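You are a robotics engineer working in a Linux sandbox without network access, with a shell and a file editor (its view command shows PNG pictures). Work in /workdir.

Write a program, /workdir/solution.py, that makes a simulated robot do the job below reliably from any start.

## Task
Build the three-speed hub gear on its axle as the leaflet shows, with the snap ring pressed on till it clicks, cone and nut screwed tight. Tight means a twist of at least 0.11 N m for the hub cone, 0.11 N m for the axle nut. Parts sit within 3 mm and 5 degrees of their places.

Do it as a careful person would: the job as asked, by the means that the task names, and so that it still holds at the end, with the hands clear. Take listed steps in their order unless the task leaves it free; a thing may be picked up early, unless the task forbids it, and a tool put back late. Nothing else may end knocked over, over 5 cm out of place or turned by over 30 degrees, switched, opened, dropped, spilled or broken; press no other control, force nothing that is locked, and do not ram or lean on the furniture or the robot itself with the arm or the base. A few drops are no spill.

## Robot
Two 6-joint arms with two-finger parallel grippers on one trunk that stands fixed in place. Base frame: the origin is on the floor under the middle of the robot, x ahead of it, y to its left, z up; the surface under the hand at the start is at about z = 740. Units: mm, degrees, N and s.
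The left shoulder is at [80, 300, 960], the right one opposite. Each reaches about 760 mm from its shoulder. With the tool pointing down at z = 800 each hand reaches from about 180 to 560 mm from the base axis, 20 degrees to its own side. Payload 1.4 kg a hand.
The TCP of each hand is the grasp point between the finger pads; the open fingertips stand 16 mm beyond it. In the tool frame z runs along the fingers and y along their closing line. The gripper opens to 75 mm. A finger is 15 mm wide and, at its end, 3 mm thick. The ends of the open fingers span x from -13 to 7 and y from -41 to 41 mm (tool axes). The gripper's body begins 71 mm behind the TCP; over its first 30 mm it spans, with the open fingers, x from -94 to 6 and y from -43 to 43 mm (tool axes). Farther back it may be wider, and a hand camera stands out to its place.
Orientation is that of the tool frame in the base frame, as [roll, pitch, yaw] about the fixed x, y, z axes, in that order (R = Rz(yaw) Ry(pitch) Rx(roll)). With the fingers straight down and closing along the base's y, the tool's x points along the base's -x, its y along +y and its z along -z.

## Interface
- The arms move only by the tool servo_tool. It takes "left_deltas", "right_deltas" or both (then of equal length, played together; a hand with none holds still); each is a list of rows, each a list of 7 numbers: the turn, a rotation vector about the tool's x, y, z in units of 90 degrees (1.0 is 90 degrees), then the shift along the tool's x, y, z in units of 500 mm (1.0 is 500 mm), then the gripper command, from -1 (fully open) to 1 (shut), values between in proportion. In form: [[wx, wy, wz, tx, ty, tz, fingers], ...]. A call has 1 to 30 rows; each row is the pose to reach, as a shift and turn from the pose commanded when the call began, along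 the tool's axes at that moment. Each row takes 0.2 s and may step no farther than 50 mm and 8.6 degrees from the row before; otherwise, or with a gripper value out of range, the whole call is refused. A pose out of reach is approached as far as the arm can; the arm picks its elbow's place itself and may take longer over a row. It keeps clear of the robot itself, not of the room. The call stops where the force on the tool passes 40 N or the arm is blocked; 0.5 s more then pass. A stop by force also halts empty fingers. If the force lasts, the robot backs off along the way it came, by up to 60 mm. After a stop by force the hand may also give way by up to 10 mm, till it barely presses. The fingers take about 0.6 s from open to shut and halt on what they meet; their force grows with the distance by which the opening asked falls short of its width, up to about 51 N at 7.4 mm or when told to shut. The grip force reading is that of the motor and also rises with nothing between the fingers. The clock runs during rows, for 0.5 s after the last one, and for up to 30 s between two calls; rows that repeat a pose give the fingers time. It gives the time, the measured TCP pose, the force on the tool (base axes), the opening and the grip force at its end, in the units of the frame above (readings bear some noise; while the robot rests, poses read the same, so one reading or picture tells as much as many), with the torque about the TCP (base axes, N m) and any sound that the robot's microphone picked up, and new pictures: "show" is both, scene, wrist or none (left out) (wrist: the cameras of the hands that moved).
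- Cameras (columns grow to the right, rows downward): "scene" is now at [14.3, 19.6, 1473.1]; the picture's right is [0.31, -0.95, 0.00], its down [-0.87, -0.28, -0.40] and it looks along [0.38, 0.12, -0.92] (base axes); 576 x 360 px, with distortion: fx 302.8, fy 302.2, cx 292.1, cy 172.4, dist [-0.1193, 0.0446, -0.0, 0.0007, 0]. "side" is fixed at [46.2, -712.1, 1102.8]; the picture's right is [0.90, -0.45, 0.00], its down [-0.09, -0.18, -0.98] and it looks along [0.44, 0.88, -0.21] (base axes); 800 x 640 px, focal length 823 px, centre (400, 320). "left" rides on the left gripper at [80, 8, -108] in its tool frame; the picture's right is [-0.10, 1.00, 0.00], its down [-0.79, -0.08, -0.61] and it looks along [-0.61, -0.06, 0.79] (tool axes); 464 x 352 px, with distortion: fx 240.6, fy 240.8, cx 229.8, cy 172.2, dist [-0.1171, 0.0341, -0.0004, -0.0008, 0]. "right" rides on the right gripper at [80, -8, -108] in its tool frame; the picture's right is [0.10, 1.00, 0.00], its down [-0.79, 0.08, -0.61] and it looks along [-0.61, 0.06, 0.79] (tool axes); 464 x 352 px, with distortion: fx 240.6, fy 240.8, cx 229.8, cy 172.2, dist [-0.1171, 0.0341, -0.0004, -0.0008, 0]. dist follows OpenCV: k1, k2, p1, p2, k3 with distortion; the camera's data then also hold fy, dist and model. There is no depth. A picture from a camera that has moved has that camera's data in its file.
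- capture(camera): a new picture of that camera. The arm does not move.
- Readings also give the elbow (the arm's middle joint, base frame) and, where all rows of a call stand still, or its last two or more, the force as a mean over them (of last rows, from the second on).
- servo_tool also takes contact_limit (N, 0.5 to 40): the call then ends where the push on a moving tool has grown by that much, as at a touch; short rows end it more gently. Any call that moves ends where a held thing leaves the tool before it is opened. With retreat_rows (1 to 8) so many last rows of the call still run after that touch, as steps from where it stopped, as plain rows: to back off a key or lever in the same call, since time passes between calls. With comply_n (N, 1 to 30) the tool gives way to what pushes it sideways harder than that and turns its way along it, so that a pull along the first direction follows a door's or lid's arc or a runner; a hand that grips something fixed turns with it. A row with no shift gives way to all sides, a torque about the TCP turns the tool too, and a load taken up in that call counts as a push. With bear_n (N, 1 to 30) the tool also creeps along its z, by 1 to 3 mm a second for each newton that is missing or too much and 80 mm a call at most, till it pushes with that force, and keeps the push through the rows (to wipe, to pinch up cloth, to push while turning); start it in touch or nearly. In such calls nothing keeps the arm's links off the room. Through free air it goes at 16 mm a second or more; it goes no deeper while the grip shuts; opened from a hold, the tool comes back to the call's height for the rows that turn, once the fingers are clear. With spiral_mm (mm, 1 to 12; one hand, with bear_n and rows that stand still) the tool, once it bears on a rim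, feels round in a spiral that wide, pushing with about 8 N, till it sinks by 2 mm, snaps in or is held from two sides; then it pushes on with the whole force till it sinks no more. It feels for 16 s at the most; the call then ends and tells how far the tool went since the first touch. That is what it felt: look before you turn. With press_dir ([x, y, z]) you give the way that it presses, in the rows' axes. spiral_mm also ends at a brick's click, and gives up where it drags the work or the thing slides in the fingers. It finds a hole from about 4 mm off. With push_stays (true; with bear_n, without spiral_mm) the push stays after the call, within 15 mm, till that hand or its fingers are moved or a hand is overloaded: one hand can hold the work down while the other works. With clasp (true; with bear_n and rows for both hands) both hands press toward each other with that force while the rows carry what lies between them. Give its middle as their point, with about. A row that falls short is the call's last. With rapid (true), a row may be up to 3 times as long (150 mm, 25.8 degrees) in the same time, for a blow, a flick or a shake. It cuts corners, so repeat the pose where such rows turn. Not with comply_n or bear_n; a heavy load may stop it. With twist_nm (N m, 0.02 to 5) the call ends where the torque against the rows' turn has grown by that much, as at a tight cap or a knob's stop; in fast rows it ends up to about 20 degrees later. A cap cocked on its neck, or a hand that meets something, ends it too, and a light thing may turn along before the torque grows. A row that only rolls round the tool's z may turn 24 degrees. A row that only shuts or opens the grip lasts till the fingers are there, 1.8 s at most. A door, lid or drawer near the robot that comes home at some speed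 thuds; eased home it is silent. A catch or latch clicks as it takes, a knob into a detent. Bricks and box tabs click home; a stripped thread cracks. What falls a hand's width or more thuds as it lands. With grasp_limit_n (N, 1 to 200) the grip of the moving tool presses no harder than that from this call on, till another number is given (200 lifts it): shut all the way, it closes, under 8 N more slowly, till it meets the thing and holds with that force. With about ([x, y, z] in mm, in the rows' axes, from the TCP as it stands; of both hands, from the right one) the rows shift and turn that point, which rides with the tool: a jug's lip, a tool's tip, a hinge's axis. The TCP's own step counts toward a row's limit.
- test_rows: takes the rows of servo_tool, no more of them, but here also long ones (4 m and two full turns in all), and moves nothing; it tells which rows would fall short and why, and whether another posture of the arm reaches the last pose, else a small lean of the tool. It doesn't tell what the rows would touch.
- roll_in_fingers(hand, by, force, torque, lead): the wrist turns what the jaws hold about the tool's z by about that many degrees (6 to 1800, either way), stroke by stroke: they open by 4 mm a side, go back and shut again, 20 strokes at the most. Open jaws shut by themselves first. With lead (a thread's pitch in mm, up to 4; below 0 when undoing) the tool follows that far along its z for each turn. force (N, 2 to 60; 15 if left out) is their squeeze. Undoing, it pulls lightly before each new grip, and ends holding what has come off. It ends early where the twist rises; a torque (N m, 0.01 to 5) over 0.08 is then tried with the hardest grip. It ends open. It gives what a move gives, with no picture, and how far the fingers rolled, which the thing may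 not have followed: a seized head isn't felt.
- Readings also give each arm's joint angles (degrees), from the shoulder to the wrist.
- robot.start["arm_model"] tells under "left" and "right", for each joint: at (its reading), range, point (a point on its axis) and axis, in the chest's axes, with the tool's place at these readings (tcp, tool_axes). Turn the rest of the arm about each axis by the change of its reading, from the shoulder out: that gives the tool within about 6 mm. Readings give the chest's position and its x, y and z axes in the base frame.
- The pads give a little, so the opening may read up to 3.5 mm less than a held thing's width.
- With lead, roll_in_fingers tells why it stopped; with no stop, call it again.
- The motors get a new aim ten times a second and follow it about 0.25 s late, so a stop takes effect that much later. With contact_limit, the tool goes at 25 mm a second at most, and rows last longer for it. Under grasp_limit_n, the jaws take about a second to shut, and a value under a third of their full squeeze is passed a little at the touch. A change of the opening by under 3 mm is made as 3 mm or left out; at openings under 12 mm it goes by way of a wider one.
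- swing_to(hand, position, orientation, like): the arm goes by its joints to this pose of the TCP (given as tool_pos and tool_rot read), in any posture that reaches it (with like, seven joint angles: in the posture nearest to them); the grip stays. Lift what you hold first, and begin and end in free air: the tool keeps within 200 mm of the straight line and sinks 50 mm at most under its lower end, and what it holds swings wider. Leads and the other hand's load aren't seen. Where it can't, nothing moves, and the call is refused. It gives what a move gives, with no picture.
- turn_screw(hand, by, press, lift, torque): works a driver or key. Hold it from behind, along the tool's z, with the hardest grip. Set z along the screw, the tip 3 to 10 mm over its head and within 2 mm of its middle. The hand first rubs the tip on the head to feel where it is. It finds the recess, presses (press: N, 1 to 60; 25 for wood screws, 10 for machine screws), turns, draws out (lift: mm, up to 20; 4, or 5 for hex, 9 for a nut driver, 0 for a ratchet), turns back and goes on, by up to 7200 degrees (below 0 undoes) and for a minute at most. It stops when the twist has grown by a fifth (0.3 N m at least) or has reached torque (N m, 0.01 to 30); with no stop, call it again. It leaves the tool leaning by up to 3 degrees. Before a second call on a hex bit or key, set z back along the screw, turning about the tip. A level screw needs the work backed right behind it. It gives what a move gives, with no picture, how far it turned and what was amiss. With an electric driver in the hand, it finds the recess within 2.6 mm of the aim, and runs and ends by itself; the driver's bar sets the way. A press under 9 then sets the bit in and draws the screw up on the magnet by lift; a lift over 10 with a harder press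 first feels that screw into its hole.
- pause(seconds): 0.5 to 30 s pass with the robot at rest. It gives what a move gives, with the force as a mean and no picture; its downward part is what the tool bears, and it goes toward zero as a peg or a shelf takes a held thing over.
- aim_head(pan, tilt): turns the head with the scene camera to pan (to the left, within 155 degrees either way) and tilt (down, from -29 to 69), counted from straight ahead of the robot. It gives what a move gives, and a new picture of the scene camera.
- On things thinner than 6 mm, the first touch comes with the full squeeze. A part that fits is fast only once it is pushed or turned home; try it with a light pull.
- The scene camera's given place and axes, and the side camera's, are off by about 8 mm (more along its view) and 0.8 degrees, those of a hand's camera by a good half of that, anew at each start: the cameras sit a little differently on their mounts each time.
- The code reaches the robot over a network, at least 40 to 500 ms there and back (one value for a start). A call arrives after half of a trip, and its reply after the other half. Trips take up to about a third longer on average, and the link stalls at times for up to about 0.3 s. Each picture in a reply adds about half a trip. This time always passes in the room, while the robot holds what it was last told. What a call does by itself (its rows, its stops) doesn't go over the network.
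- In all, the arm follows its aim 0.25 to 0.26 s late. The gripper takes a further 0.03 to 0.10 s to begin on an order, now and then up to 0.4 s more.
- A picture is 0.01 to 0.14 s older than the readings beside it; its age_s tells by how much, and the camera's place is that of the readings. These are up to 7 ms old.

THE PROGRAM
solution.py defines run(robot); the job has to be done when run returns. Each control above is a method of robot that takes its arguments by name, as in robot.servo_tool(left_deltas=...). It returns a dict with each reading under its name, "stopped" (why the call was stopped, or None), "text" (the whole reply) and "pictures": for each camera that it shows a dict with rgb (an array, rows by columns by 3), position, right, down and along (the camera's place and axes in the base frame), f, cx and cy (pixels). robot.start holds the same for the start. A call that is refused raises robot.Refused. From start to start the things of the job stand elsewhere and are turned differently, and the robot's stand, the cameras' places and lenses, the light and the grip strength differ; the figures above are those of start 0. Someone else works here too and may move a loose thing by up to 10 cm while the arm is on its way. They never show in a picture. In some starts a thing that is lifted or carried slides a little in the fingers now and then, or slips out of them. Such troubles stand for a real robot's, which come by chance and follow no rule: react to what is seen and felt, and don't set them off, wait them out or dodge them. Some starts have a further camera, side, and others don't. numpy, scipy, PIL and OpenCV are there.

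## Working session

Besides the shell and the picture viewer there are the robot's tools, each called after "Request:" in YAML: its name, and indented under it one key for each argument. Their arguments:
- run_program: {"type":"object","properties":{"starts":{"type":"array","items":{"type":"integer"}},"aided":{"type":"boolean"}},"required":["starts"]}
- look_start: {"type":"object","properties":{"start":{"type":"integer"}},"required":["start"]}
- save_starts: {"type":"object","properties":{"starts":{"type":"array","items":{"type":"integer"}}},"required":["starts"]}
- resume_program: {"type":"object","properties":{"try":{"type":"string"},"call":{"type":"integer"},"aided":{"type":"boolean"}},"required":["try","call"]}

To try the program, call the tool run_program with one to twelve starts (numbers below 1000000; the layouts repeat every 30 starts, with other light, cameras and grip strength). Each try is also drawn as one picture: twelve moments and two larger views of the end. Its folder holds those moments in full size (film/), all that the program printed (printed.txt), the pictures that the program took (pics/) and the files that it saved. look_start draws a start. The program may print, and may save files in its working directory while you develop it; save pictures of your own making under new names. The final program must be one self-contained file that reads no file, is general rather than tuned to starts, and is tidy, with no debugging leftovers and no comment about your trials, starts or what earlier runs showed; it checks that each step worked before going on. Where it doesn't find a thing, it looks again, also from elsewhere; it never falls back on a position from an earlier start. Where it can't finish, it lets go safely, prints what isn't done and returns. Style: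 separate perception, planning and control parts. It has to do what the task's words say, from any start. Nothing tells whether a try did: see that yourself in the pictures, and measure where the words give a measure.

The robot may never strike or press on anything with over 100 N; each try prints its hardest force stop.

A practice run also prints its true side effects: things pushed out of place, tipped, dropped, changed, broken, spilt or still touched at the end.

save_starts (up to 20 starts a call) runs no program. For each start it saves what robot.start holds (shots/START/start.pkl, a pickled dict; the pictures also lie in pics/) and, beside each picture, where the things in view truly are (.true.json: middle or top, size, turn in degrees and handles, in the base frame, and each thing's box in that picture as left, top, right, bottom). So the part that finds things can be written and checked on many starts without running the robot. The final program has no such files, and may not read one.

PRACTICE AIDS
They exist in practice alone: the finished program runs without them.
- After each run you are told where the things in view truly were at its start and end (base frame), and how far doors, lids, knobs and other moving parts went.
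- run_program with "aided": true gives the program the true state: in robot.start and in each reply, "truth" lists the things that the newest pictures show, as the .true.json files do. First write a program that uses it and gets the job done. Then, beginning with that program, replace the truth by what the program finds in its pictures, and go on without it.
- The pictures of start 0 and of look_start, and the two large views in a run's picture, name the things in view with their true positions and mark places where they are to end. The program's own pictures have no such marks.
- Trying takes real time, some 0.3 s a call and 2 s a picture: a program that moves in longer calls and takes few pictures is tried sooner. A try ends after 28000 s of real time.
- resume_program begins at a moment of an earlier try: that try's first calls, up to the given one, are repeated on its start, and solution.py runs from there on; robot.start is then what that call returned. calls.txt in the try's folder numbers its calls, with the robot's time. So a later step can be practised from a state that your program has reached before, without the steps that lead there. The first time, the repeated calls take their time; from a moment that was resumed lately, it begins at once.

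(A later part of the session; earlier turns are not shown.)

```bash
cd /workdir; sed -n 1,260p src/70_handling.py
```

```text
# ---------------------------------------------------------------------------
# Control: taking parts and setting them down
# ---------------------------------------------------------------------------

SWEEP = [(240, 945, -10, [(-45, 0), (-10, 0), (25, -10), (60, -25)]),
         (370, 940, -3, [(68, -25), (42, -10), (15, 25), (-12, 0), (-40, 0)]),
         (470, 930, 15, [(-25, 0), (0, -10), (20, 25), (44, -10)])]


SEARCH = [(-0.8, 0), (-0.8, 0), (-1.1, 0.5), (-1.1, -0.5), (0, 0), (-2, 0), (-0.8, 1.1), (-0.8, -1.1)] * 2


TWIST = 0.25


def arc(start, end, step=7):
    """Bearings from one to another, easing in and out."""
    return start + wrap(end - start) * eased(math.ceil(abs(wrap(end - start)) / step) + 2)


class Hands:
    """Both arms, with what they know of the bench."""

    def __init__(self, robot):
        self.arms = [Arm(robot, "left"), Arm(robot, "right")]
        self.arms[0].other, self.arms[1].other = self.arms[::-1]
        self.bench = self.planner = self.background = None
        self.sweeps = 0

    def sweep(self):
        """Views of the whole bench; each sweep looks from other places than the one before."""
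        views, (aside, out) = [], ((0, 0), (-11, 25), (7, -25))[self.sweeps % 3]
        self.sweeps += 1
        for arm in self.arms:
            for reach, height, pitch, bearings in SWEEP:
                for inward, twisted in bearings:
                    arm.swing(arm.outlook(inward + aside, reach + out, height, pitch + out / 5, twisted))
                    views.append(arm.look())
            arm.swing(arm.rest)
        return views

    def close_ups(self):
        views = []
        for arm in self.arms:
            for tool in self.planner.close_ups(arm):
                with contextlib.suppress(Setback):
                    self.travel(arm, arm.body.joints(tool))
                    views.append(arm.look())
            self.retire(arm)
        return views

    def get_acquainted(self):
        """Finds the fixture, the tray and the parts, and learns the arms' errors on the way."""
        for arm in self.arms:
            arm.reset(arm.rest)
        views = self.sweep()
        for arm in self.arms:
            arm.body.find_mount([view.picture for view in views if view.own.body is arm.body][::2], Arm.WIDE)
        calibration = calibrate([arm.body for arm in self.arms], [view.update() for view in views])
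        self.planner = Planner(Bench(calibration), self.arms)
        self.planner.bench.find_clutter(views)
        close = self.close_ups()
        dump((views, close, calibration), "survey.pkl")
        refine(calibration, close)
        self.planner.bench = self.bench = Bench(calibration)
        self.bench.take_stock([view.update() for view in views])

    def travel(self, arm, joints):
        load = None if arm.load is None else apply(arm.hold, np.concatenate(arm.load.kind.shape.hulls))
        route = self.planner.route(arm, joints, load)
        arm.reset(arm.aim)
        arm.swing(*route)

    def retire(self, arm):
        if np.abs(arm.aim - arm.rest).max() > 3:
            self.travel(arm, arm.rest)

    def close_in(self, part, way):
        """Brings the open fingers down round a part by sight, unless it proves to be turned otherwise than thought."""
        arm, planned, pitch = way.arm, azimuth_of(way.pick), round(pitch_of(way.pick))
        self.retire(arm.other)
        hover = arm.body.joints(raised(way.pick, HOVER))
        aside = self.planner.vantage(arm, hover)
        self.travel(arm, hover + aside)
        arm.grip(way.opening)
        arm.swing(hover + 0.85 * aside)
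        approach = Approach(self.bench, part, arm.look())
        arm.swing(hover)
        for attempt in range(6):
            if approach.locate(arm.look()) < 0.4:
                part.doubted = True
                raise Setback(f"the {part.kind.name} is not where it was")
            azimuth = min(grasp_azimuths(part, pitch, way.anyhow), key=lambda azimuth: abs(wrap(azimuth - planned)))
            tool = grasp(part, azimuth, pitch)
            if not attempt and (abs(wrap(azimuth - planned)) > 20 or not self.planner.reaches(arm, tool, 1)):
                return False
            miss = rot(-UP * azimuth) @ (apply(arm.tool, FINGERTIP[0]) - apply(tool, FINGERTIP[0]))
            note("closing in", miss)
            if (np.abs(miss) < np.array([2.2, 1.8, 5 if part.lying else 1.1]) + 0.4 * max(0, attempt - 2)).all():
                return True
            if not attempt:
                arm.glide(raised(tool, HOVER))
                arm.settle(raised(tool, 16), 1.5)
                continue
            if attempt > 1 and miss[2] < 2.5 and not part.lying:
                arm.learn(0.3)
            arm.trace([raised(tool, height) for height in (10, 10, 7, 4, 2, 0.7, 0)])
        raise Setback(f"the fingers do not get round the {part.kind.name}")

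    def take(self, part, way):
        """Grips a part and lifts it, unless the way has to be planned anew."""
        arm = way.arm
        if not self.close_in(part, way):
            return False
        self.grip(arm, part, arm.tool)
        (self.bench.loose if part.home is None else self.bench.on_tray).remove(part)
        part.home, part.site, part.doubts = None, None, 0
        arm.glide(raised(arm.goal, HOVER))
        arm.learn(0.5)
        return True

    @staticmethod
    def grip(arm, part, tool):
        """Shuts the fingers, which are at the tool pose, on a part."""
        arm.hold = hold_of(part, tool)
        arm.grip(0, grasp_limit_n=14 if part.lying else GRIPS[part.kind].force)
        note("gripped", arm.opening, width_in(part.kind, arm.hold))
        if not -3.6 < arm.opening - width_in(part.kind, arm.hold) < 2.5:
            raise Setback(f"the fingers missed the {part.kind.name}")
        arm.load = part

    def set_down(self, arm, tool):
        """Lowers the held part, at a tool pose, till it rests on the bench."""
        part = arm.load
        tool = raised(tool, TABLE - apply(tool @ arm.hold, np.concatenate(part.kind.shape.hulls))[:, 2].min())
        self.retire(arm.other)
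        self.travel(arm, arm.body.joints(raised(tool, HOVER)))
        arm.settle(raised(tool, 10), 1.5)
        yielding = UP + 0.7 * math.sin(math.radians(2 * pitch_of(tool))) * direction(azimuth_of(tool))
        for height in np.arange(3, -10, -1.0):
            arm.glide(raised(tool, height), 15)
            note("down", height, (arm.tool @ arm.hold - tool @ arm.hold)[:3, 3])
            if (arm.tool @ arm.hold - raised(tool, height) @ arm.hold)[:3, 3] @ yielding > 1.8:
                break
        part.pose = settled(part.kind, arm.tool @ arm.hold)
        self.let_go(arm)
        self.bench.loose.append(part)
        arm.glide(raised(arm.goal, HOVER), 40)

    def views(self, arm):
        """A view by the working hand and one by the watching hand."""
        views = [arm.look(), arm.other.look(still=True)]
        views[1].attend(self.background, [one.body for one in self.bench.built])
        return views

    def gauge(self, arm, free=(), known=True):
        """Measures the held part and the free parts of the stack; gives the hold with the hand's own error in it."""
        part, views = arm.load, self.views(arm)
        gauge = Gauge(self.bench, views, apply(arm.tool, FINGERTIP[0]), free)
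        good = gauge.measure(part, arm.hold, known)
        note("gauge", part or free[-1], views, gauge.riders[part or free[-1]].score, None if good else gauge.riders[part or free[-1]].pose, "|", np.array([rider.score for rider in gauge.riders.values()]), round(gauge.fingers.score, 2), "" if part is None else (inv(gauge.tool) @ gauge.riders[part].pose)[:3, 3].round(1), *[(untwist(one.pose)[[0, 1, 2, 5]] - np.r_[self.bench.axle, 0]).round(1) for one in free if one is not free[-1] or part])
        if not good:
            raise Setback("the parts at the axle do not look as they should")
        if part is None:
            return inv(arm.tool) @ gauge.tool
        arm.hold = inv(gauge.tool) @ part.pose
        return inv(arm.tool) @ part.pose

    def watch(self, arm, tools, heights):
        """Brings the idle arm to where it sees the axle while this one works at the tool poses."""
        points = self.bench.axle + np.outer(heights, UP)
        joints = self.planner.lookout(arm.other, tools, points)
        if arm.other.opening > 20:
            arm.other.grip(0)
        self.travel(arm.other, joints)
        self.background = arm.other.look()
        if arm.load is not None:
            self.background.blockers.append((arm.load.kind.shape, arm.tool @ arm.hold))

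    def turn(self, arm, part, angle):
        """Turns a part on the axle, stroke by stroke."""
        grip = GRIPS[part.kind]
        arm, pitch, low, high = self.planner.stroke((arm, arm.other), part, 45, [30])
        tool = functools.partial(self.planner.on_axle, part, pitch=pitch)
        count = math.ceil(abs(angle) / (high - low))
        swept = (low + high) / 2 + angle / count * (eased(math.ceil(abs(angle) / count / 3) + 2) - 0.5)
        start = (low + high - angle / count) / 2
        note("turn", arm.side, angle, low, high, count)
        self.retire(arm.other)
        self.travel(arm, arm.body.joints(raised(tool(start), AXLE_TOP + TABLE - part.pose[2, 3])))
        arm.grip(wide_for(part.kind))
        for stroke in range(count):
            if stroke:
                arm.trace([tool(azimuth) for azimuth in swept[::-2]])
            arm.settle(tool(start), 1.5)
            arm.grip(0, grasp_limit_n=15)
            before = azimuth_of(arm.tool)
            note("gripped", arm.opening, grip.width)
            arm.trace([tool(azimuth) for azimuth in swept])
            self.bench.move(part, turned(part.pose, UP * wrap(azimuth_of(arm.tool) - before), part.pose[:3, 3]))
            note("turned", untwist(inv(arm.goal) @ arm.tool), yaw_of(part.pose))
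            arm.grip(wide_for(part.kind))
        arm.glide(raised(arm.goal, AXLE_TOP + TABLE - part.pose[2, 3]), 100)

    def present(self, arm, step, hold):
        """An empty site of the step that the arm can reach with this hold, turned toward it if need be."""
        for _ in range(3):
            sites, room = self.bench.sites(step), self.planner.room()
            for site in sites:
                if self.planner.placing(arm, room, site, hold, [GAP_AT_AXLE]) is not None:
                    return site
            if not sites[0].eccentric:
                break
            facing = heading(arm.chain.base - self.bench.axle)
            angle = min((wrap(facing - heading(site.seat()[:3, 3] - self.bench.axle)) for site in sites), key=abs)
            self.turn(arm, sites[0].movable[0], angle - np.clip(angle, -15, 15))
        raise Setback(f"the {step.kind.name} cannot be brought to its place")

    def bring(self, arm, site):
        """Carries the held part over the axle and gauges it there, under the other hand's eye; gives the hold."""
        step, place = site.step, self.planner.placing(arm, self.planner.room([arm.load]), site, arm.hold)
        if place is None:
            raise Setback(f"the {step.kind.name} is held so that it cannot be seated")
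        above = AXLE_TOP + 12 - step.height
        waiting = shifted(raised(place, above + 14), direction(azimuth_of(place)) * -35)
        self.travel(arm, arm.body.joints(waiting))
        self.watch(arm, [waiting] + [raised(place, height) for height in (above, above / 2, 0)], (30, step.height, AXLE_TOP + 20))
        arm.glide(raised(place, above))
        hold = self.gauge(arm, site.movable, known=False)
        note("hold", untwist(arm.hold)[:3], untwist(inv(grasp(Part(step.kind, upright(UP * 900)), 0, pitch_of(arm.tool))) @ upright(UP * 900))[:3])
        if not self.planner.seats(arm, self.planner.room(), step, site.seat(yaw_of(arm.load.pose)) @ inv(arm.hold), GRAZING):
            raise Setback(f"the {step.kind.name} has shifted in the fingers")
        return hold

    def line_up(self, arm, tool, within):
        """Comes down to just above a tool pose, again and again till the readings put the hand within so much of it."""
        point = FINGERTIP[0] if arm.load is None else arm.hold[:3, 3]
        for _ in range(6):
            arm.trace([raised(tool, 7)] * 2 + [raised(tool, height) for height in (5, 3.5, 2.5)])
            miss = rot(-UP * azimuth_of(tool)) @ (apply(arm.tool, point) - apply(raised(tool, 2.5), point))
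            note("lined", miss)
            if (np.abs(miss) < (1.3 * within, within, 1.5)).all():
                return
            if norm(miss) > 8:
                raise Setback(f"the {arm.side} hand is held up")
            arm.learn(0.2 if norm(miss) < 2 else 0.4)

    def enter(self, arm, site, entry, hold):
        """Gets the held part's foot past a height at which the fit becomes tight; gives the hold."""
        part = arm.load

        def tool(height, offset=(0, 0)):
            aside = rot(UP * azimuth_of(arm.goal)) @ (*offset, 0)
            return shifted(site.seat(yaw_of(part.pose), entry + height), aside) @ inv(hold)

        if site.eccentric:
            arm.glide(tool(part.pose[2, 3] - TABLE - entry - 3, (-5, 0)))
            arm.glide(tool(9, (-5, 0)))
        for attempt, offset in enumerate(SEARCH):
            if attempt or part.pose[2, 3] - TABLE > entry + 20:
```

```bash
cd /workdir; sed -n 260,500p src/70_handling.py
```

```text
            if attempt or part.pose[2, 3] - TABLE > entry + 20:
                arm.glide(tool(5, offset), 30)
                hold = self.gauge(arm, site.movable)
            self.line_up(arm, tool(0, offset), 0.7)
            arm.trace([tool(height, offset) for height in (1.5, 0.5, -0.5, -1.5, -2.5, -3.5)])
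            reached = rot(-UP * azimuth_of(arm.goal)) @ (arm.tool @ hold - tool(0) @ hold)[:3, 3]
            note("ENTER", part.kind.name, entry, reached, arm.reply[arm.side + "_wrist_force"])
            if reached[2] < -1.2:
                try:
                    found = self.gauge(arm, site.movable)
                except Setback:
                    if reached[2] < -3:
                        return hold
                    raise
                miss = (part.pose - tool(0) @ hold)[:3, 3]
                if miss[2] < -1.5 and norm(miss[:2]) < 3:
                    return found
        raise Setback(f"the {part.kind.name} does not go in")

    def sink(self, arm, site, height, hold):
        """Lowers the held part bit by bit to a height; gives the height at which it rests."""
        start = (arm.goal @ hold)[2, 3] - TABLE
        for goal in np.linspace(start, height, math.ceil(abs(start - height) / 8) + 1)[1:]:
            arm.glide(site.seat(yaw_of(arm.load.pose), goal) @ inv(hold), 20)
            if (arm.tool @ hold)[2, 3] - TABLE > goal + 3.5:
                break
        return (arm.tool @ hold)[2, 3] - TABLE

    def lower(self, arm, site, hold):
        """Lowers the held part through its fits on to its seat."""
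        part, step = arm.load, site.step
        for entry in step.entries:
            hold = self.enter(arm, site, entry, hold)
        for _ in range(3):
            height = self.sink(arm, site, step.height - 1 - step.drop / 2, hold)
            seat = site.seat(yaw_of(part.pose))
            note("SEAT", part.kind.name, (arm.tool @ hold - seat)[:3, 3], arm.reply[arm.side + "_wrist_force"])
            if height < step.height + 2:
                part.pose = seat
                return
            hold = self.enter(arm, site, max(height, step.height + 3.5), hold)
        raise Setback(f"the {part.kind.name} does not go home")

    @staticmethod
    def let_go(arm):
        arm.trim = np.zeros(6)
        arm.trace([arm.tool] * 2)
        arm.grip(loose_for(arm.load.kind))
        arm.load = None

    def shift(self, part, site=None):
        """Moves a part to a bare spot from which it is easier to take."""
        way = self.planner.detour(part, site)
        note("detour", part.kind.name, way.arm.side, pitch_of(way.pick), self.planner.askew(way.arm, way.pick), way.place[:3, 3], self.planner.askew(way.arm, way.place), way.opening)
        if self.take(part, way):
            self.set_down(way.arm, way.place)

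    def fetch(self, step):
        """Takes a part of the step, or else moves it to where it can be taken."""
        site = self.bench.sites(step)[0]
        parts = sorted((part for part in self.bench.on_tray + self.bench.loose if part.kind is step.kind), key=lambda part: part.lying)
        if not parts:
            raise Setback(f"the {step.kind.name} was not found")
        part, way = next(((part, way) for part in parts if not part.lying for way in [self.planner.way(part, site)] if way), (parts[0], None))
        if way is None:
            return self.shift(part, site)
        note("way", step.kind.name, way.arm.side, pitch_of(way.pick), self.planner.askew(way.arm, way.pick), self.planner.askew(way.arm, way.place))
        self.present(way.arm, step, inv(way.pick) @ part.pose)
        self.take(part, way)

    def seat(self, arm, step):
        """Brings the held part to a site of the step and lets it go there."""
        part, room = arm.load, self.planner.room([arm.load])
        site = next((site for site in self.bench.sites(step) if self.planner.placing(arm, room, site, arm.hold) is not None), None)
        if site is None:
            raise Setback(f"the {step.kind.name} is held so that it cannot be seated")
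        part.site = site
        hold = self.bring(arm, site)
        checkpoint(f"over{len(self.bench.built)}", (arm, site, hold))
        arm.heard = arm.other.heard = ""
        self.lower(arm, site, hold)
        self.let_go(arm)
        self.bench.build_in(part)
        arm.glide(raised(arm.goal, 25), 40)
        self.secure(arm, part)

    def put_aside(self, arm):
        """Sets the held part down on a bare spot, as nearly upright as its hold allows."""
        axis = arm.hold[:3, 2]
        pitch = np.clip(math.degrees(math.atan2(-axis[0], -axis[2])), TIPPING, TIPPED)
        note("aside", pitch, axis)
        place = next(self.planner.set_downs(arm, arm.load, arm.hold, pitch), None)
        if place is None:
            raise Setback(f"there is no room to set the {arm.load.kind.name} down")
        self.set_down(arm, place[0])

    def back_out(self, arm):
        """Lifts a hand straight out of whatever it was at, with its part if it still has that."""
        part, arm.load = arm.load, arm.load if arm.gripping else None
        if part is None and arm.gripping:
            arm.grip(arm.opening + 10)
        elif part and not arm.load and part.site:
            if norm((arm.tool @ arm.hold - part.site.seat())[:2, 3]) < 8:
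                part.pose = part.site.seat(yaw_of(part.pose))
                self.bench.build_in(part)
        tool, arm.trim = arm.goal, np.zeros(6)
        points = apply(tool, FINGERTIP if arm.load is None else np.r_[FINGERTIP, apply(arm.hold, np.concatenate(arm.load.kind.shape.hulls))])
        clear = TABLE + (AXLE_TOP + 12 if norm((points[0] - self.bench.axle)[:2]) < 70 else 70)
        rises = list(itertools.takewhile(lambda rise: self.planner.reaches(arm, raised(tool, rise), 1), np.arange(5, clear - points[:, 2].min() + 5, 5)))
        if rises:
            arm.glide(raised(tool, rises[-1]), 40)

    def look_round(self):
        """Looks at the whole bench anew."""
        for arm in self.arms:
            self.retire(arm)
        views = self.sweep()
        dump(views, f"sweep{Dev.calls}.pkl")
        with contextlib.suppress(Setback):
            self.bench.follow_tray(views)
        self.bench.take_stock(views)

    def come_to(self, part):
        """Brings an open hand to just above a part on the axle, under the other hand's eye; gives that hand's arm."""
        way = next(self.planner.safe_picks(part, pitches_for(part.kind), self.planner.room([part])), None)
        if way is None:
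            raise Setback(f"no hand reaches the {part.kind.name}")
        arm, tool = way.arm, raised(way.pick, 25)
        above = raised(tool, max(0, TABLE + AXLE_TOP - 5 - part.pose[2, 3]))
        self.retire(arm.other)
        self.travel(arm, arm.body.joints(above))
        arm.grip(way.opening)
        self.watch(arm, [above, tool], (30, part.pose[2, 3] - TABLE, AXLE_TOP + 20))
        self.background.blockers.append(part.body)
        arm.glide(tool)
        return arm

    def revisit(self, part):
        """Looks again for a part that was left on the stack, and takes hold of it if it sticks above its seat."""
        site, step, seen = part.site, part.site.step, []
        heights = [*np.arange(step.height - step.drop, step.height + 0.1, 2), *(one for one in step.entries if one < AXLE_TOP)]
        part.pose = site.seat(yaw_of(part.pose), max(heights))
        arm = self.come_to(part)
        views = self.views(arm)
        for height in heights:
            part.pose = site.seat(yaw_of(part.pose), height)
            gauge = Gauge(self.bench, views, apply(arm.tool, FINGERTIP[0]), [part])
            gauge.measure(None, None, False)
            seen.append((gauge.riders[part].score, part.pose, inv(arm.tool) @ gauge.tool))
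        score, part.pose, error = max(seen, key=lambda one: one[0])
        note("revisit", part, views, score, None, np.array([one[0] for one in seen]))
        if score < 0.4:
            self.bench.built.remove(part)
            raise Setback(f"the {part.kind.name} is not on the axle")
        if part.kind in (CONE, NUT, SNAP_RING) and part.pose[2, 3] - TABLE < step.height + 3 or part.seated:
            return self.secure(arm, part)
        tool = grasp(part, azimuth_of(arm.goal), pitch_of(arm.goal)) @ inv(error)
        self.line_up(arm, tool, 1)
        arm.trace([raised(tool, 1), tool])
        self.grip(arm, part, arm.tool @ error)
        self.bench.built.remove(part)
        self.back_out(arm)

    def press(self, arm, part):
        """Presses on the snap ring's top with both fingertips, ever harder, till it clicks."""
        for _ in range(4):
            error = self.gauge(arm, [part])
            tool = raised(grasp(part, azimuth_of(arm.goal), pitch_of(arm.goal)), part.kind.height - GRIPS[part.kind].tip) @ inv(error)
            arm.grip(2 * SNAP_BORE + 2)
            arm.glide(raised(tool, 7))
            self.line_up(arm, tool, 1)
            for push in range(3, 31, 3):
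                arm.trace([raised(tool, -1)] * 3, push)
                note("push", push, (arm.tool - tool)[:3, 3], arm.reply[arm.side + "_wrist_force"])
                if arm.clicked:
                    break
            arm.trace([raised(tool, height) for height in (0, 2, 8, 15)], (push / 2, 0, 0, 0))
            if arm.clicked:
                return
        raise Setback("the snap ring does not click")

    def wring(self, arm, part, tools):
        """Shuts the fingers on a threaded part, turns it through the tool poses and lets go; tells whether it resisted."""
        arm.grip(0, grasp_limit_n=60)
        if not -3.6 < arm.opening - GRIPS[part.kind].width < 3.2:
            raise Setback(f"the fingers missed the {part.kind.name}")
        try:
            arm.trace(tools, 3, twist_nm=TWIST)
            resisted = False
        except Setback:
            resisted = True
        note("wrung", resisted, wrap(azimuth_of(arm.tool) - azimuth_of(tools[0])), arm.opening)
        part.pose = upright(part.pose[:3, 3], azimuth_of(arm.tool))
        arm.trace([arm.tool] * 2)
        arm.grip(wide_for(part.kind))
        return resisted

    def screw(self, part, seat):
        """Turns a part down its thread, stroke by stroke, till it is tight at the height of its seat."""
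        arm, pitch, low, high = self.planner.stroke(self.planner.by_nearness(), part, 80, [150, 120, 90, 60])
        tool = functools.partial(self.planner.on_axle, part, pitch=pitch)
        note("screw", arm.side, pitch, low, high)
        self.retire(arm.other)
        self.travel(arm, arm.body.joints(raised(tool(high), 30)))
        self.watch(arm, [tool(azimuth) for azimuth in np.linspace(low, high, 5)] + [tool((low + high) / 2)], (30, seat, AXLE_TOP + 10))
        self.background.blockers.append(part.body)
        arm.grip(wide_for(part.kind))
        arm.glide(tool(high), 30)
        resisted = 0
        for stroke in range(round(4500 / (high - low))):
            start = high - (high + 3 - yaw_of(part.pose)) % 60 + 3 if part.kind is NUT else high
            arm.trace([raised(tool(azimuth), 1) for azimuth in arc(azimuth_of(arm.goal), start)] + [tool(start)] * 2)
            if stroke % 4 == 0 or resisted == 2:
                self.gauge(arm, [part])
            if resisted == 2 and part.pose[2, 3] - TABLE < seat + 1.5:
                return arm
            resisted = min(2, resisted + 1) * self.wring(arm, part, [tool(azimuth) for azimuth in arc(start, low, 3 if resisted else 7)])
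        raise Setback(f"the {part.kind.name} does not screw down")

    def secure(self, arm, part):
        """Presses or screws home the part that was just let go, if it needs that, and makes sure that it sits right."""
        step = part.site.step
        if part.kind in (CONE, NUT):
            arm = self.screw(part, step.height - step.drop)
        else:
            if part.kind is SNAP_RING and not any(one.clicked for one in self.arms):
                self.press(arm, part)
            part.pose = part.site.seat(yaw_of(part.pose), step.height - step.drop)
            self.gauge(arm, [*part.carriers[::-1], part])
            if not part.seated:
                raise Setback(f"the {part.kind.name} does not sit right")
        part.secured = True
        arm.glide(raised(arm.goal, max(0, AXLE_TOP - 5 - step.height) + 25 * (part.kind in (CONE, NUT))), 100)
        checkpoint(f"built{len(self.bench.built) - 1}")
```

```bash
cd /workdir; cat src/50_planning.py
```

```text
# ---------------------------------------------------------------------------
# Planning: grasps, clear ways and places to watch from
# ---------------------------------------------------------------------------

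Grip = collections.namedtuple("Grip", "width tip pitch force")
Grip.__doc__ = "Width between the pads, height of the fingertips on the part, the pitch that suits best, and the squeeze."
GRIPS = {CAGE: Grip(47.2, 10, 47, 45), PIN: Grip(5, 19, 44, 35), PINION: Grip(14.8, 1.5, 36, 45),
         PLATE: Grip(44, 0, 36, 45), CLUTCH: Grip(15, 8, 28, 45), GEAR_RING: Grip(56, 24, 32, 50),
         SPRING: Grip(14, 8, 28, 45), PAWL: Grip(12, 8, 44, 40), BALL_RING: Grip(58, 8, 28, 50),
         DRIVER: Grip(35.2, 17, 28, 45), SPROCKET: Grip(58, -2, 20, 45), SNAP_RING: Grip(43.9, 1, 20, 45),
         RACE: Grip(23.6, 1.2, 24, 35), CONE: Grip(24.8, 4, 20, 45), NUT: Grip(17, 2.5, 20, 45)}
HOVER = 45.0
GAP_AT_AXLE, GRAZING = 0.5, -1.0
STEEP, TIPPING, TIPPED = (20, 10, 30, 0, 40, -10, 48, -20, 55, -30), -34, 47


def grasp(part, azimuth, pitch):
    """The tool pose at which the fingertips pinch a part; one that lies is taken near its top if it is to be stood up."""
    kind, R = part.kind, leaning(UP, azimuth, pitch)[:3, :3]
    point = part.pose[:3, 3] + UP * max(GRIPS[kind].tip, 0.8 if part.pose[2, 3] < TABLE + 15 else -9)
    if part.lying:
        point = part.middle + direction(azimuth) * kind.height / 10 * (pitch == TIPPING) - UP * min(LYING[kind] + 0.3, 5)
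    share, tips = np.clip(0.5 + pitch / 60, 0.1, 0.9), FINGERTIP @ R.T
    return frame(point - np.r_[(share * tips[0] + (1 - share) * tips[1])[:2], tips[:, 2].min()], R)


def grasp_azimuths(part, pitch, anyhow=False):
    """The azimuths from which the fingers close squarely on a part; anyhow adds those at which it turns to suit them."""
    if part.lying:
        square = heading(part.pose[:3, 2]) + np.arange(0, 359.9, 360 if part.kind is PAWL and pitch == TIPPING else 180)
        return np.add.outer(square, (0, -15, 15, -28, 28) if anyhow else 0).ravel()
    if anyhow and part.kind is PAWL:
        return yaw_of(part.pose) + np.add.outer((0, 180), (90, 80, 100, 0, -18, 18, -35, 35)).ravel()
    step, phase = {PAWL: (180, 90), NUT: (60, 0), SPROCKET: (180 / 13, 7)}.get(part.kind, (12, -yaw_of(part.pose)))
    return yaw_of(part.pose) + phase + np.arange(0, 359.9, step)


def twist_in_grip(part, tool):
    """By how many degrees the closing fingers turn a part about the vertical."""
    if part.lying:
        return wrap(azimuth_of(tool) - heading(part.pose[:3, 2]), 180)
    return wrap(azimuth_of(tool) - yaw_of(part.pose), 90) if part.kind is PAWL else 0.0


def hold_of(part, tool):
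    """A part's pose in the tool frame once the fingers have shut on it."""
    hold = inv(tool) @ turned(part.pose, UP * twist_in_grip(part, tool), part.middle)
    return shifted(hold, (0, -apply(hold, UP * part.kind.height / 2)[1], 0))


def width_in(kind, hold):
    """The width of a held part between the pads."""
    return 5 if kind is PAWL and abs(hold[1, 1]) > 0.7 else GRIPS[kind].width


@functools.lru_cache(maxsize=None)
def hand_planes(opening):
    """The bounding planes of the hand's bodies, those of all but the fingers with an allowance."""
    solids = [planes + (0, 0, 0, -3 * (corners[:, 2].min() < -100)) for planes, corners in hand_shape(opening).solids]
    return np.concatenate(solids), np.cumsum([0] + [len(planes) for planes in solids[:-1]])


class Room:
    """The free space round one hand."""

    def __init__(self, bodies, points=()):
        self.points = np.concatenate([apply(pose, shape.cloud) for shape, pose in bodies] + list(points))
        self.tree = cKDTree(self.points)

    def clearance(self, tool, opening, load=None):
        """About how far (up to 30 mm) the hand, and the load that it holds, keep from everything."""
        planes, starts = hand_planes(round(opening))
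        near = self.points[self.tree.query_ball_point(apply(tool, (0, 0, -95)), 165)]
        gap = min(30, apply(tool, np.concatenate(hand_shape(round(opening)).hulls[6:]))[:, 2].min() - TABLE - 3)
        if len(near):
            near = apply(inv(tool), near)
            near = near[(np.abs(near[:, 1]) < 92) & (near[:, 2] < 47)]
            gap = np.maximum.reduceat(near @ planes[:, :3].T + planes[:, 3], starts, axis=1).min(initial=gap)
        if load is not None:
            gap = min(gap, self.tree.query(apply(tool, load), distance_upper_bound=30)[0].min())
        return gap


def arm_cloud(arm, joints=None):
    """Points on the hand and the forearm, grown a little."""
    frames = arm.chain.frames((arm.posture.joints if joints is None else joints) + arm.body.errors[:6])
    links = [a + np.outer(np.linspace(0, 1, 8), b - a) for a, b in zip(frames[1:4, :3, 3], frames[2:5, :3, 3])]
    around = np.r_[np.eye(3), -np.eye(3)] * 45
    hand = hand_shape(round(arm.opening / 25) * 25).cloud
    outward = (hand - hand.mean(0)) / np.linalg.norm(hand - hand.mean(0), axis=1)[:, None]
    return np.r_[apply(frames[6], hand + 10 * outward), (np.concatenate(links)[:, None] + around).reshape(-1, 3)]


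Way = collections.namedtuple("Way", "arm pick place opening anyhow", defaults=(False,))


class Planner:
    """Chooses how to take a part and how to bring it to its place."""

    def __init__(self, bench, arms):
        self.bench, self.arms = bench, arms

    def room(self, without=(), other=None):
        return Room([(PEDESTAL, np.eye(4))] + self.bench.bodies(without),
                    [self.bench.clutter] + ([] if other is None else [arm_cloud(other)]))

    @staticmethod
    def reaches(arm, tool, margin=4):
        joints = arm.body.joints(tool)
        return arm.chain.margin(joints) > margin and joints[2] > 2.5 * margin + 5

    def leeway(self, arm, room, tool, opening, rise):
        """How far the hand keeps from everything as it comes straight down to the pose from so high above it."""
        least = 30 if all(self.reaches(arm, raised(tool, height)) for height in (0, rise)) else -30
        for height in 0, 8, 18, 30, rise:
            if least > -2:
                least = min(least, room.clearance(raised(tool, height), opening) - 0.04 * height)
        return least

    @staticmethod
    def strain(arm, tool):
        """A cost for poses at which the arm is nearly stretched."""
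        return 0.5 * max(0, 45 - arm.body.joints(tool)[2])

    @staticmethod
    def askew(arm, tool):
        """By how many degrees the hand points away from straight out."""
        return wrap(azimuth_of(tool) - heading(tool[:3, 3] - arm.chain.base))

    def picks(self, part, pitches, anyhow=False):
        """All grasps on a part that an arm reaches, each with its cost."""
        for arm, pitch in itertools.product(self.arms, pitches):
            for tool in (grasp(part, azimuth, pitch) for azimuth in grasp_azimuths(part, pitch, anyhow)):
                if abs(self.askew(arm, tool)) < (105 if anyhow else 75) and self.reaches(arm, tool):
                    yield (abs(pitch - pitches[0]) + 0.12 * abs(self.askew(arm, tool)) + abs(twist_in_grip(part, tool))
                           + 0.3 * self.strain(arm, tool)), arm, tool

    def placings(self, arm, site, hold):
        """The tool poses that seat a held part, each with its cost, the handiest first."""
        found = []
        for yaw in np.arange(0, 359.9, site.step.period or 8):
            seat = site.seat(yaw)
            tool = seat @ inv(hold)
            askew, aside = abs(self.askew(arm, tool)), site.eccentric * abs(wrap(azimuth_of(tool) - heading(self.bench.axle - seat[:3, 3])))
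            if askew < 46 and aside < 21:
                found.append((0.2 * askew + 0.3 * aside + self.strain(arm, raised(tool, 20)), tool))
        return sorted(found, key=lambda one: one[0])

    def seats(self, arm, room, step, tool, gap=GAP_AT_AXLE):
        """Whether the hand can bring the part of a step down to the tool pose."""
        rise = max(step.entries) - step.height + 10
        return self.leeway(arm, room, tool, loose_for(step.kind), rise) > gap

    def placing(self, arm, room, site, hold, gaps=(GAP_AT_AXLE, GRAZING)):
        tools = [tool for _, tool in self.placings(arm, site, hold)]
        return next((tool for gap in gaps for tool in tools if self.seats(arm, room, site.step, tool, gap)), None)

    def presented(self, arm, site):
        """The site as it will be once its carrier is turned to face the arm."""
        if not site.eccentric:
            return site
        axle, carrier = self.bench.axle, site.carrier
        turn = heading(arm.chain.base - axle) - heading(site.seat()[:3, 3] - axle)
        return site._replace(carrier=Part(carrier.kind, turned(carrier.pose, UP * turn, axle)))

    def way(self, part, site, without=()):
        """The handiest grasp that takes the part from where it stands to the site."""
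        root = site.movable[:1] * site.eccentric
        room, options = self.room([part, *without, *(self.bench.riders(root[0]) if root else ())]), []
        for cost, arm, pick in self.picks(part, pitches_for(part.kind)):
            options += [(cost + more, arm, pick, place) for more, place in self.placings(arm, self.presented(arm, site), inv(pick) @ part.pose)[:1]]
        for _, arm, pick, place in sorted(options, key=lambda option: option[0]):
            if self.leeway(arm, room, pick, wide_for(part.kind), HOVER) > 5 and self.seats(arm, room, site.step, place):
                return Way(arm, pick, place, wide_for(part.kind))
        return None

    def set_downs(self, arm, part, hold, pitch):
        """The tool poses of a pitch that put a held part on a bare spot, the handiest first, and its poses there."""
        room, axle, bare = self.room([part]), self.bench.axle, self.bench.bare
        gaps = room.tree.query(np.c_[bare, np.full(len(bare), TABLE + 8)])[0] - part.kind.radius
        reaches = np.array([np.linalg.norm(bare - one.chain.base[:2], axis=1) for one in self.arms])
        costs = np.abs(reaches.min(0) - 420) + 0.4 * np.linalg.norm(bare - axle[:2], axis=1) - 3 * np.minimum(gaps, 60)
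        spots = bare[[i for i in np.argsort(costs) if gaps[i] > 28]]
        while len(spots):
            spot, spots = spots[0], spots[np.linalg.norm(spots - spots[0], axis=1) > 50]
            for askew in 0, -30, 30, -60, 60, -90, 90:
                tool = leaning((0, 0, 0), heading(spot - arm.chain.base[:2]) + askew, pitch)
                corners = apply(tool @ hold, np.concatenate(part.kind.shape.hulls))
                tool = shifted(tool, np.r_[spot - corners.mean(0)[:2], TABLE - corners[:, 2].min()])
                if self.leeway(arm, room, tool, wide_for(part.kind), HOVER) > 3:
                    yield tool, Part(part.kind, settled(part.kind, tool @ hold))

    def safe_picks(self, part, pitches, room, arms=None):
        """The grasps on a part that keep clear of everything else; those with little room to spare come last."""
        tight = []
        for _, arm, pick in sorted(self.picks(part, pitches, anyhow=True), key=lambda option: option[0]):
            for opening in (wide_for(part.kind), wide_for(part.kind) - 6) * (arm in (arms or self.arms)):
                leeway = self.leeway(arm, room, pick, opening, HOVER)
                if leeway > 5:
                    yield Way(arm, pick, None, opening, True)
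                    break
                if leeway > 0:
                    tight.append((leeway + opening / 4, Way(arm, pick, None, opening, True)))
        yield from (way for _, way in sorted(tight, key=lambda option: -option[0]))

    def detour(self, part, site=None):
        """A way to a bare spot, if possible one from which the part can go on to the site or be stood up."""
        def ready(moved):
            if moved.lying:
                return any(abs(twist_in_grip(moved, way.pick)) < 1 for way in self.safe_picks(moved, [TIPPING], room))
            if site is None:
                return any(itertools.islice(self.safe_picks(moved, STEEP[:1], self.later_room(part)), 1))
            return self.way(moved, site, [part])

        room, fallback = self.room([part]), None
        for pitches in ([TIPPING], STEEP)[not part.lying:]:
            ways = [way for arm in self.arms for way in itertools.islice(self.safe_picks(part, pitches, room, [arm]), 1)]
            for way in sorted(ways, key=lambda way: -min(6, self.leeway(way.arm, room, way.pick, way.opening, HOVER)) + abs(pitch_of(way.pick) - pitches[0]) / 20):
                pitch = pitch_of(way.pick) if pitches is STEEP else TIPPED
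                for place, moved in itertools.islice(self.set_downs(way.arm, part, hold_of(part, way.pick), pitch), 50):
                    if ready(moved):
                        return way._replace(place=place)
                    fallback = fallback or way._replace(place=place)
        if fallback is None:
            raise Setback(f"there is no way to take the {part.kind.name}")
        return fallback

    def later_room(self, part):
        """The room round a part as it will be when its turn has come."""
        earlier = list(itertools.takewhile(lambda step: step.kind is not part.kind, LEAFLET))
        stack = [(step.kind.shape, upright((*self.bench.axle[:2], TABLE + step.height))) for step in earlier]
        gone = [one for one in self.bench.loose + self.bench.on_tray if any(step.kind is one.kind for step in earlier)]
        return Room([(PEDESTAL, np.eye(4))] + self.bench.bodies([part, *gone]) + stack, [self.bench.clutter])

    def endangered(self):
        """A loose part that can be taken now, but hardly once the stack has grown."""
        def leeway(part, room):
            way = next(self.safe_picks(part, STEEP, room), None)
            return -9 if way is None else self.leeway(way.arm, room, way.pick, way.opening, HOVER)

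        near = (part for part in self.bench.loose if norm((part.middle - self.bench.axle)[:2]) < 170)
        return next((part for part in near if leeway(part, self.later_room(part)) < min(4, leeway(part, self.room([part])) - 2)), None)

    def by_nearness(self):
        return sorted(self.arms, key=lambda arm: norm((arm.chain.base - self.bench.axle)[:2]))

    def on_axle(self, part, azimuth, pitch):
        """The tool pose that holds a part squarely on the axle."""
        return grasp(Part(part.kind, upright((*self.bench.axle[:2], part.pose[2, 3]))), azimuth, pitch)

    def stroke(self, arms, part, widest, spans):
        """An arm, a pitch and the bearings between which it can turn a part on the axle, by the first of the spans that fits."""
        room = self.room([part])

        @functools.lru_cache(maxsize=None)
        def ends(arm, pitch):
            def free(azimuth):
                return self.leeway(arm, room, self.on_axle(part, azimuth, pitch), wide_for(part.kind), 30) > GAP_AT_AXLE

            ahead = heading(self.bench.axle - arm.chain.base)
            return [[np.nan, *itertools.takewhile(free, ahead + side * np.arange(0, widest + 1, 5))][-1] for side in (-1, 1)]

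        for span, arm, pitch in itertools.product(spans, arms, pitches_for(part.kind)):
            low, high = ends(arm, pitch)
            if high - low >= span - 1:
                return arm, pitch, low, high
        raise Setback(f"no hand can turn the {part.kind.name}")

    def vantage(self, arm, joints):
        """The swivel (in joint readings) to a place beside a hovering hand, from where its camera gains depth."""
        room = self.room(other=arm.other)
        step = np.eye(6)[0] * np.degrees(10 / norm((arm.body.tool_at(joints)[:3, 3] - arm.chain.base)[:2]))

        def free(side):
            steps = (joints + side * k * step for k in range(1, 10))
            return len(list(itertools.takewhile(lambda q: room.clearance(arm.body.tool_at(q), 60) > 8, steps)))

        near = np.sign(arm.aim[0] - joints[0])
        side = max((near, -near), key=free)
        return side * free(side) * step

    def lifted(self, arm, joints):
        """Joint readings for a pose high above this one, drawn in as far as need be."""
        tool = arm.body.tool_at(joints)
        inward = -direction(heading(tool[:3, 3] - arm.chain.base))
        for back, steeper in sorted(itertools.product(range(-120, 241, 30), range(-30, 31, 10)), key=lambda x: abs(x[0]) + 3 * abs(x[1])):
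            high = shifted(turned(tool, np.cross(UP, inward) * steeper, tool[:3, 3]), inward * back + UP * max(0, TABLE + 225 - tool[2, 3]))
            if self.reaches(arm, high):
                return arm.body.joints(high)
        return joints

    def route(self, arm, goal, load=None):
        """Joint readings through which the arm swings to the goal clear of everything."""
        room, start = self.room([arm.load], arm.other), arm.aim

        def gap(joints):
            return room.clearance(arm.body.tool_at(joints), arm.opening, load)

        def worst(stops):
            """The least gap on the way; near the ends, where the hand has to be close to things, gaps count for more."""
            least = 20
            for a, b in zip(stops, stops[1:]):
                for q in np.linspace(a, b, math.ceil(np.abs(b - a).max() / 1.5) + 2)[1:-1]:
                    due = min(20, *(free + 0.5 * np.abs(q - end).max() for end, free in ends))
                    least = min(least, gap(q) + 20 - due)
                    if least < 10:
                        return least
            return least

        ends = [(start, gap(start) - 3), (goal, gap(goal) - 3)]
        up, over = self.lifted(arm, start), self.lifted(arm, goal)
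        back = [np.r_[q[0], arm.rest[1:]] for q in (start, goal)]
        best = 10, None
        for vias in [], [up], [over], [up, over], [up, *back, over], [*back, over], [up, *back], back:
            best = max(best, (worst([start, *vias, goal]), [*vias, goal]), key=lambda one: one[0])
            if best[0] >= 20:
                break
        if best[1] is None:
            raise Setback(f"the {arm.side} arm has no clear way")
        return best[1]

    def close_ups(self, arm):
        """Tool poses like those of the work, from which a hand sees the fixture or the tray."""
        room, fixture, tray = self.room(), self.bench.axle + 120 * UP, apply(self.bench.tray, (-30, 20, 95))
        for target, short, pitch, askew in ((tray, 40, 24, 0), (tray, 40, 44, 0), (fixture, 80, 45, -35), (fixture, 80, 25, -35),
                                            (fixture, 80, 25, 0), (fixture, 80, 45, 0), (fixture, 80, 45, 35), (fixture, 80, 25, 35)):
            azimuth = heading(target - arm.chain.base) + askew * -arm.sign
            tools = (leaning(target - direction(azimuth) * (short + back) + UP * rise, azimuth, pitch) for rise in (0, 30) for back in (0, 30, 60))
            yield from itertools.islice((tool for tool in tools if self.reaches(arm, tool, 8) and room.clearance(tool, arm.WIDE) > 25), 1)

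    def lookout(self, arm, tools, points):
        """Joint readings from which the idle arm sees the points well while the other hand works at the tool poses."""
        busy = [arm_cloud(arm.other, arm.other.body.joints(tool)) for tool in tools]
        room, target, options = Room([(PEDESTAL, np.eye(4))] + self.bench.bodies(), [self.bench.clutter] + busy), np.mean(points, 0), []
        ahead, working = heading(target - arm.chain.base), azimuth_of(tools[-1])
        for distance, swing, aside, down in itertools.product((190, 210, 230, 255, 285, 330, 420), range(-60, 61, 15), (-30, 0, 30), (22, 32)):
            across = abs(math.sin(math.radians(ahead + swing - working)))
            tool = leaning(target, ahead + swing + aside, 52.3 - down + (8 if aside else 20))
            eye = target - distance * (direction(ahead + swing) * math.cos(math.radians(down)) - UP * math.sin(math.radians(down)))
            options.append((min(across, 0.9) / (distance + 60) * (1 + abs(aside) / 200 + down / 400), shifted(tool, eye - (tool @ arm.body.mount)[:3, 3])))
        for _, tool in sorted(options, key=lambda option: -option[0]):
            if self.reaches(arm, tool) and room.clearance(tool, 0) > 20:
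                eye = (tool @ arm.body.mount)[:3, 3]
                if not hand_shape(0, False).hides(apply(inv(tool), points), apply(inv(tool), eye), 3).any():
                    return arm.body.joints(tool)
        raise Setback("there is no place to watch from")


def pitches_for(kind):
    best = GRIPS[kind].pitch
    return [best + change for change in (0, 3, -3, 6, -6, 10, -10, 14, 18, 22) if best + change <= 52]


def loose_for(kind):
    """The opening that lets a part go."""
    return max(13, GRIPS[kind].width + 7)


def wide_for(kind):
    """The opening with which the fingers come down round a part."""
    return min(Arm.WIDE, GRIPS[kind].width + 16)
```

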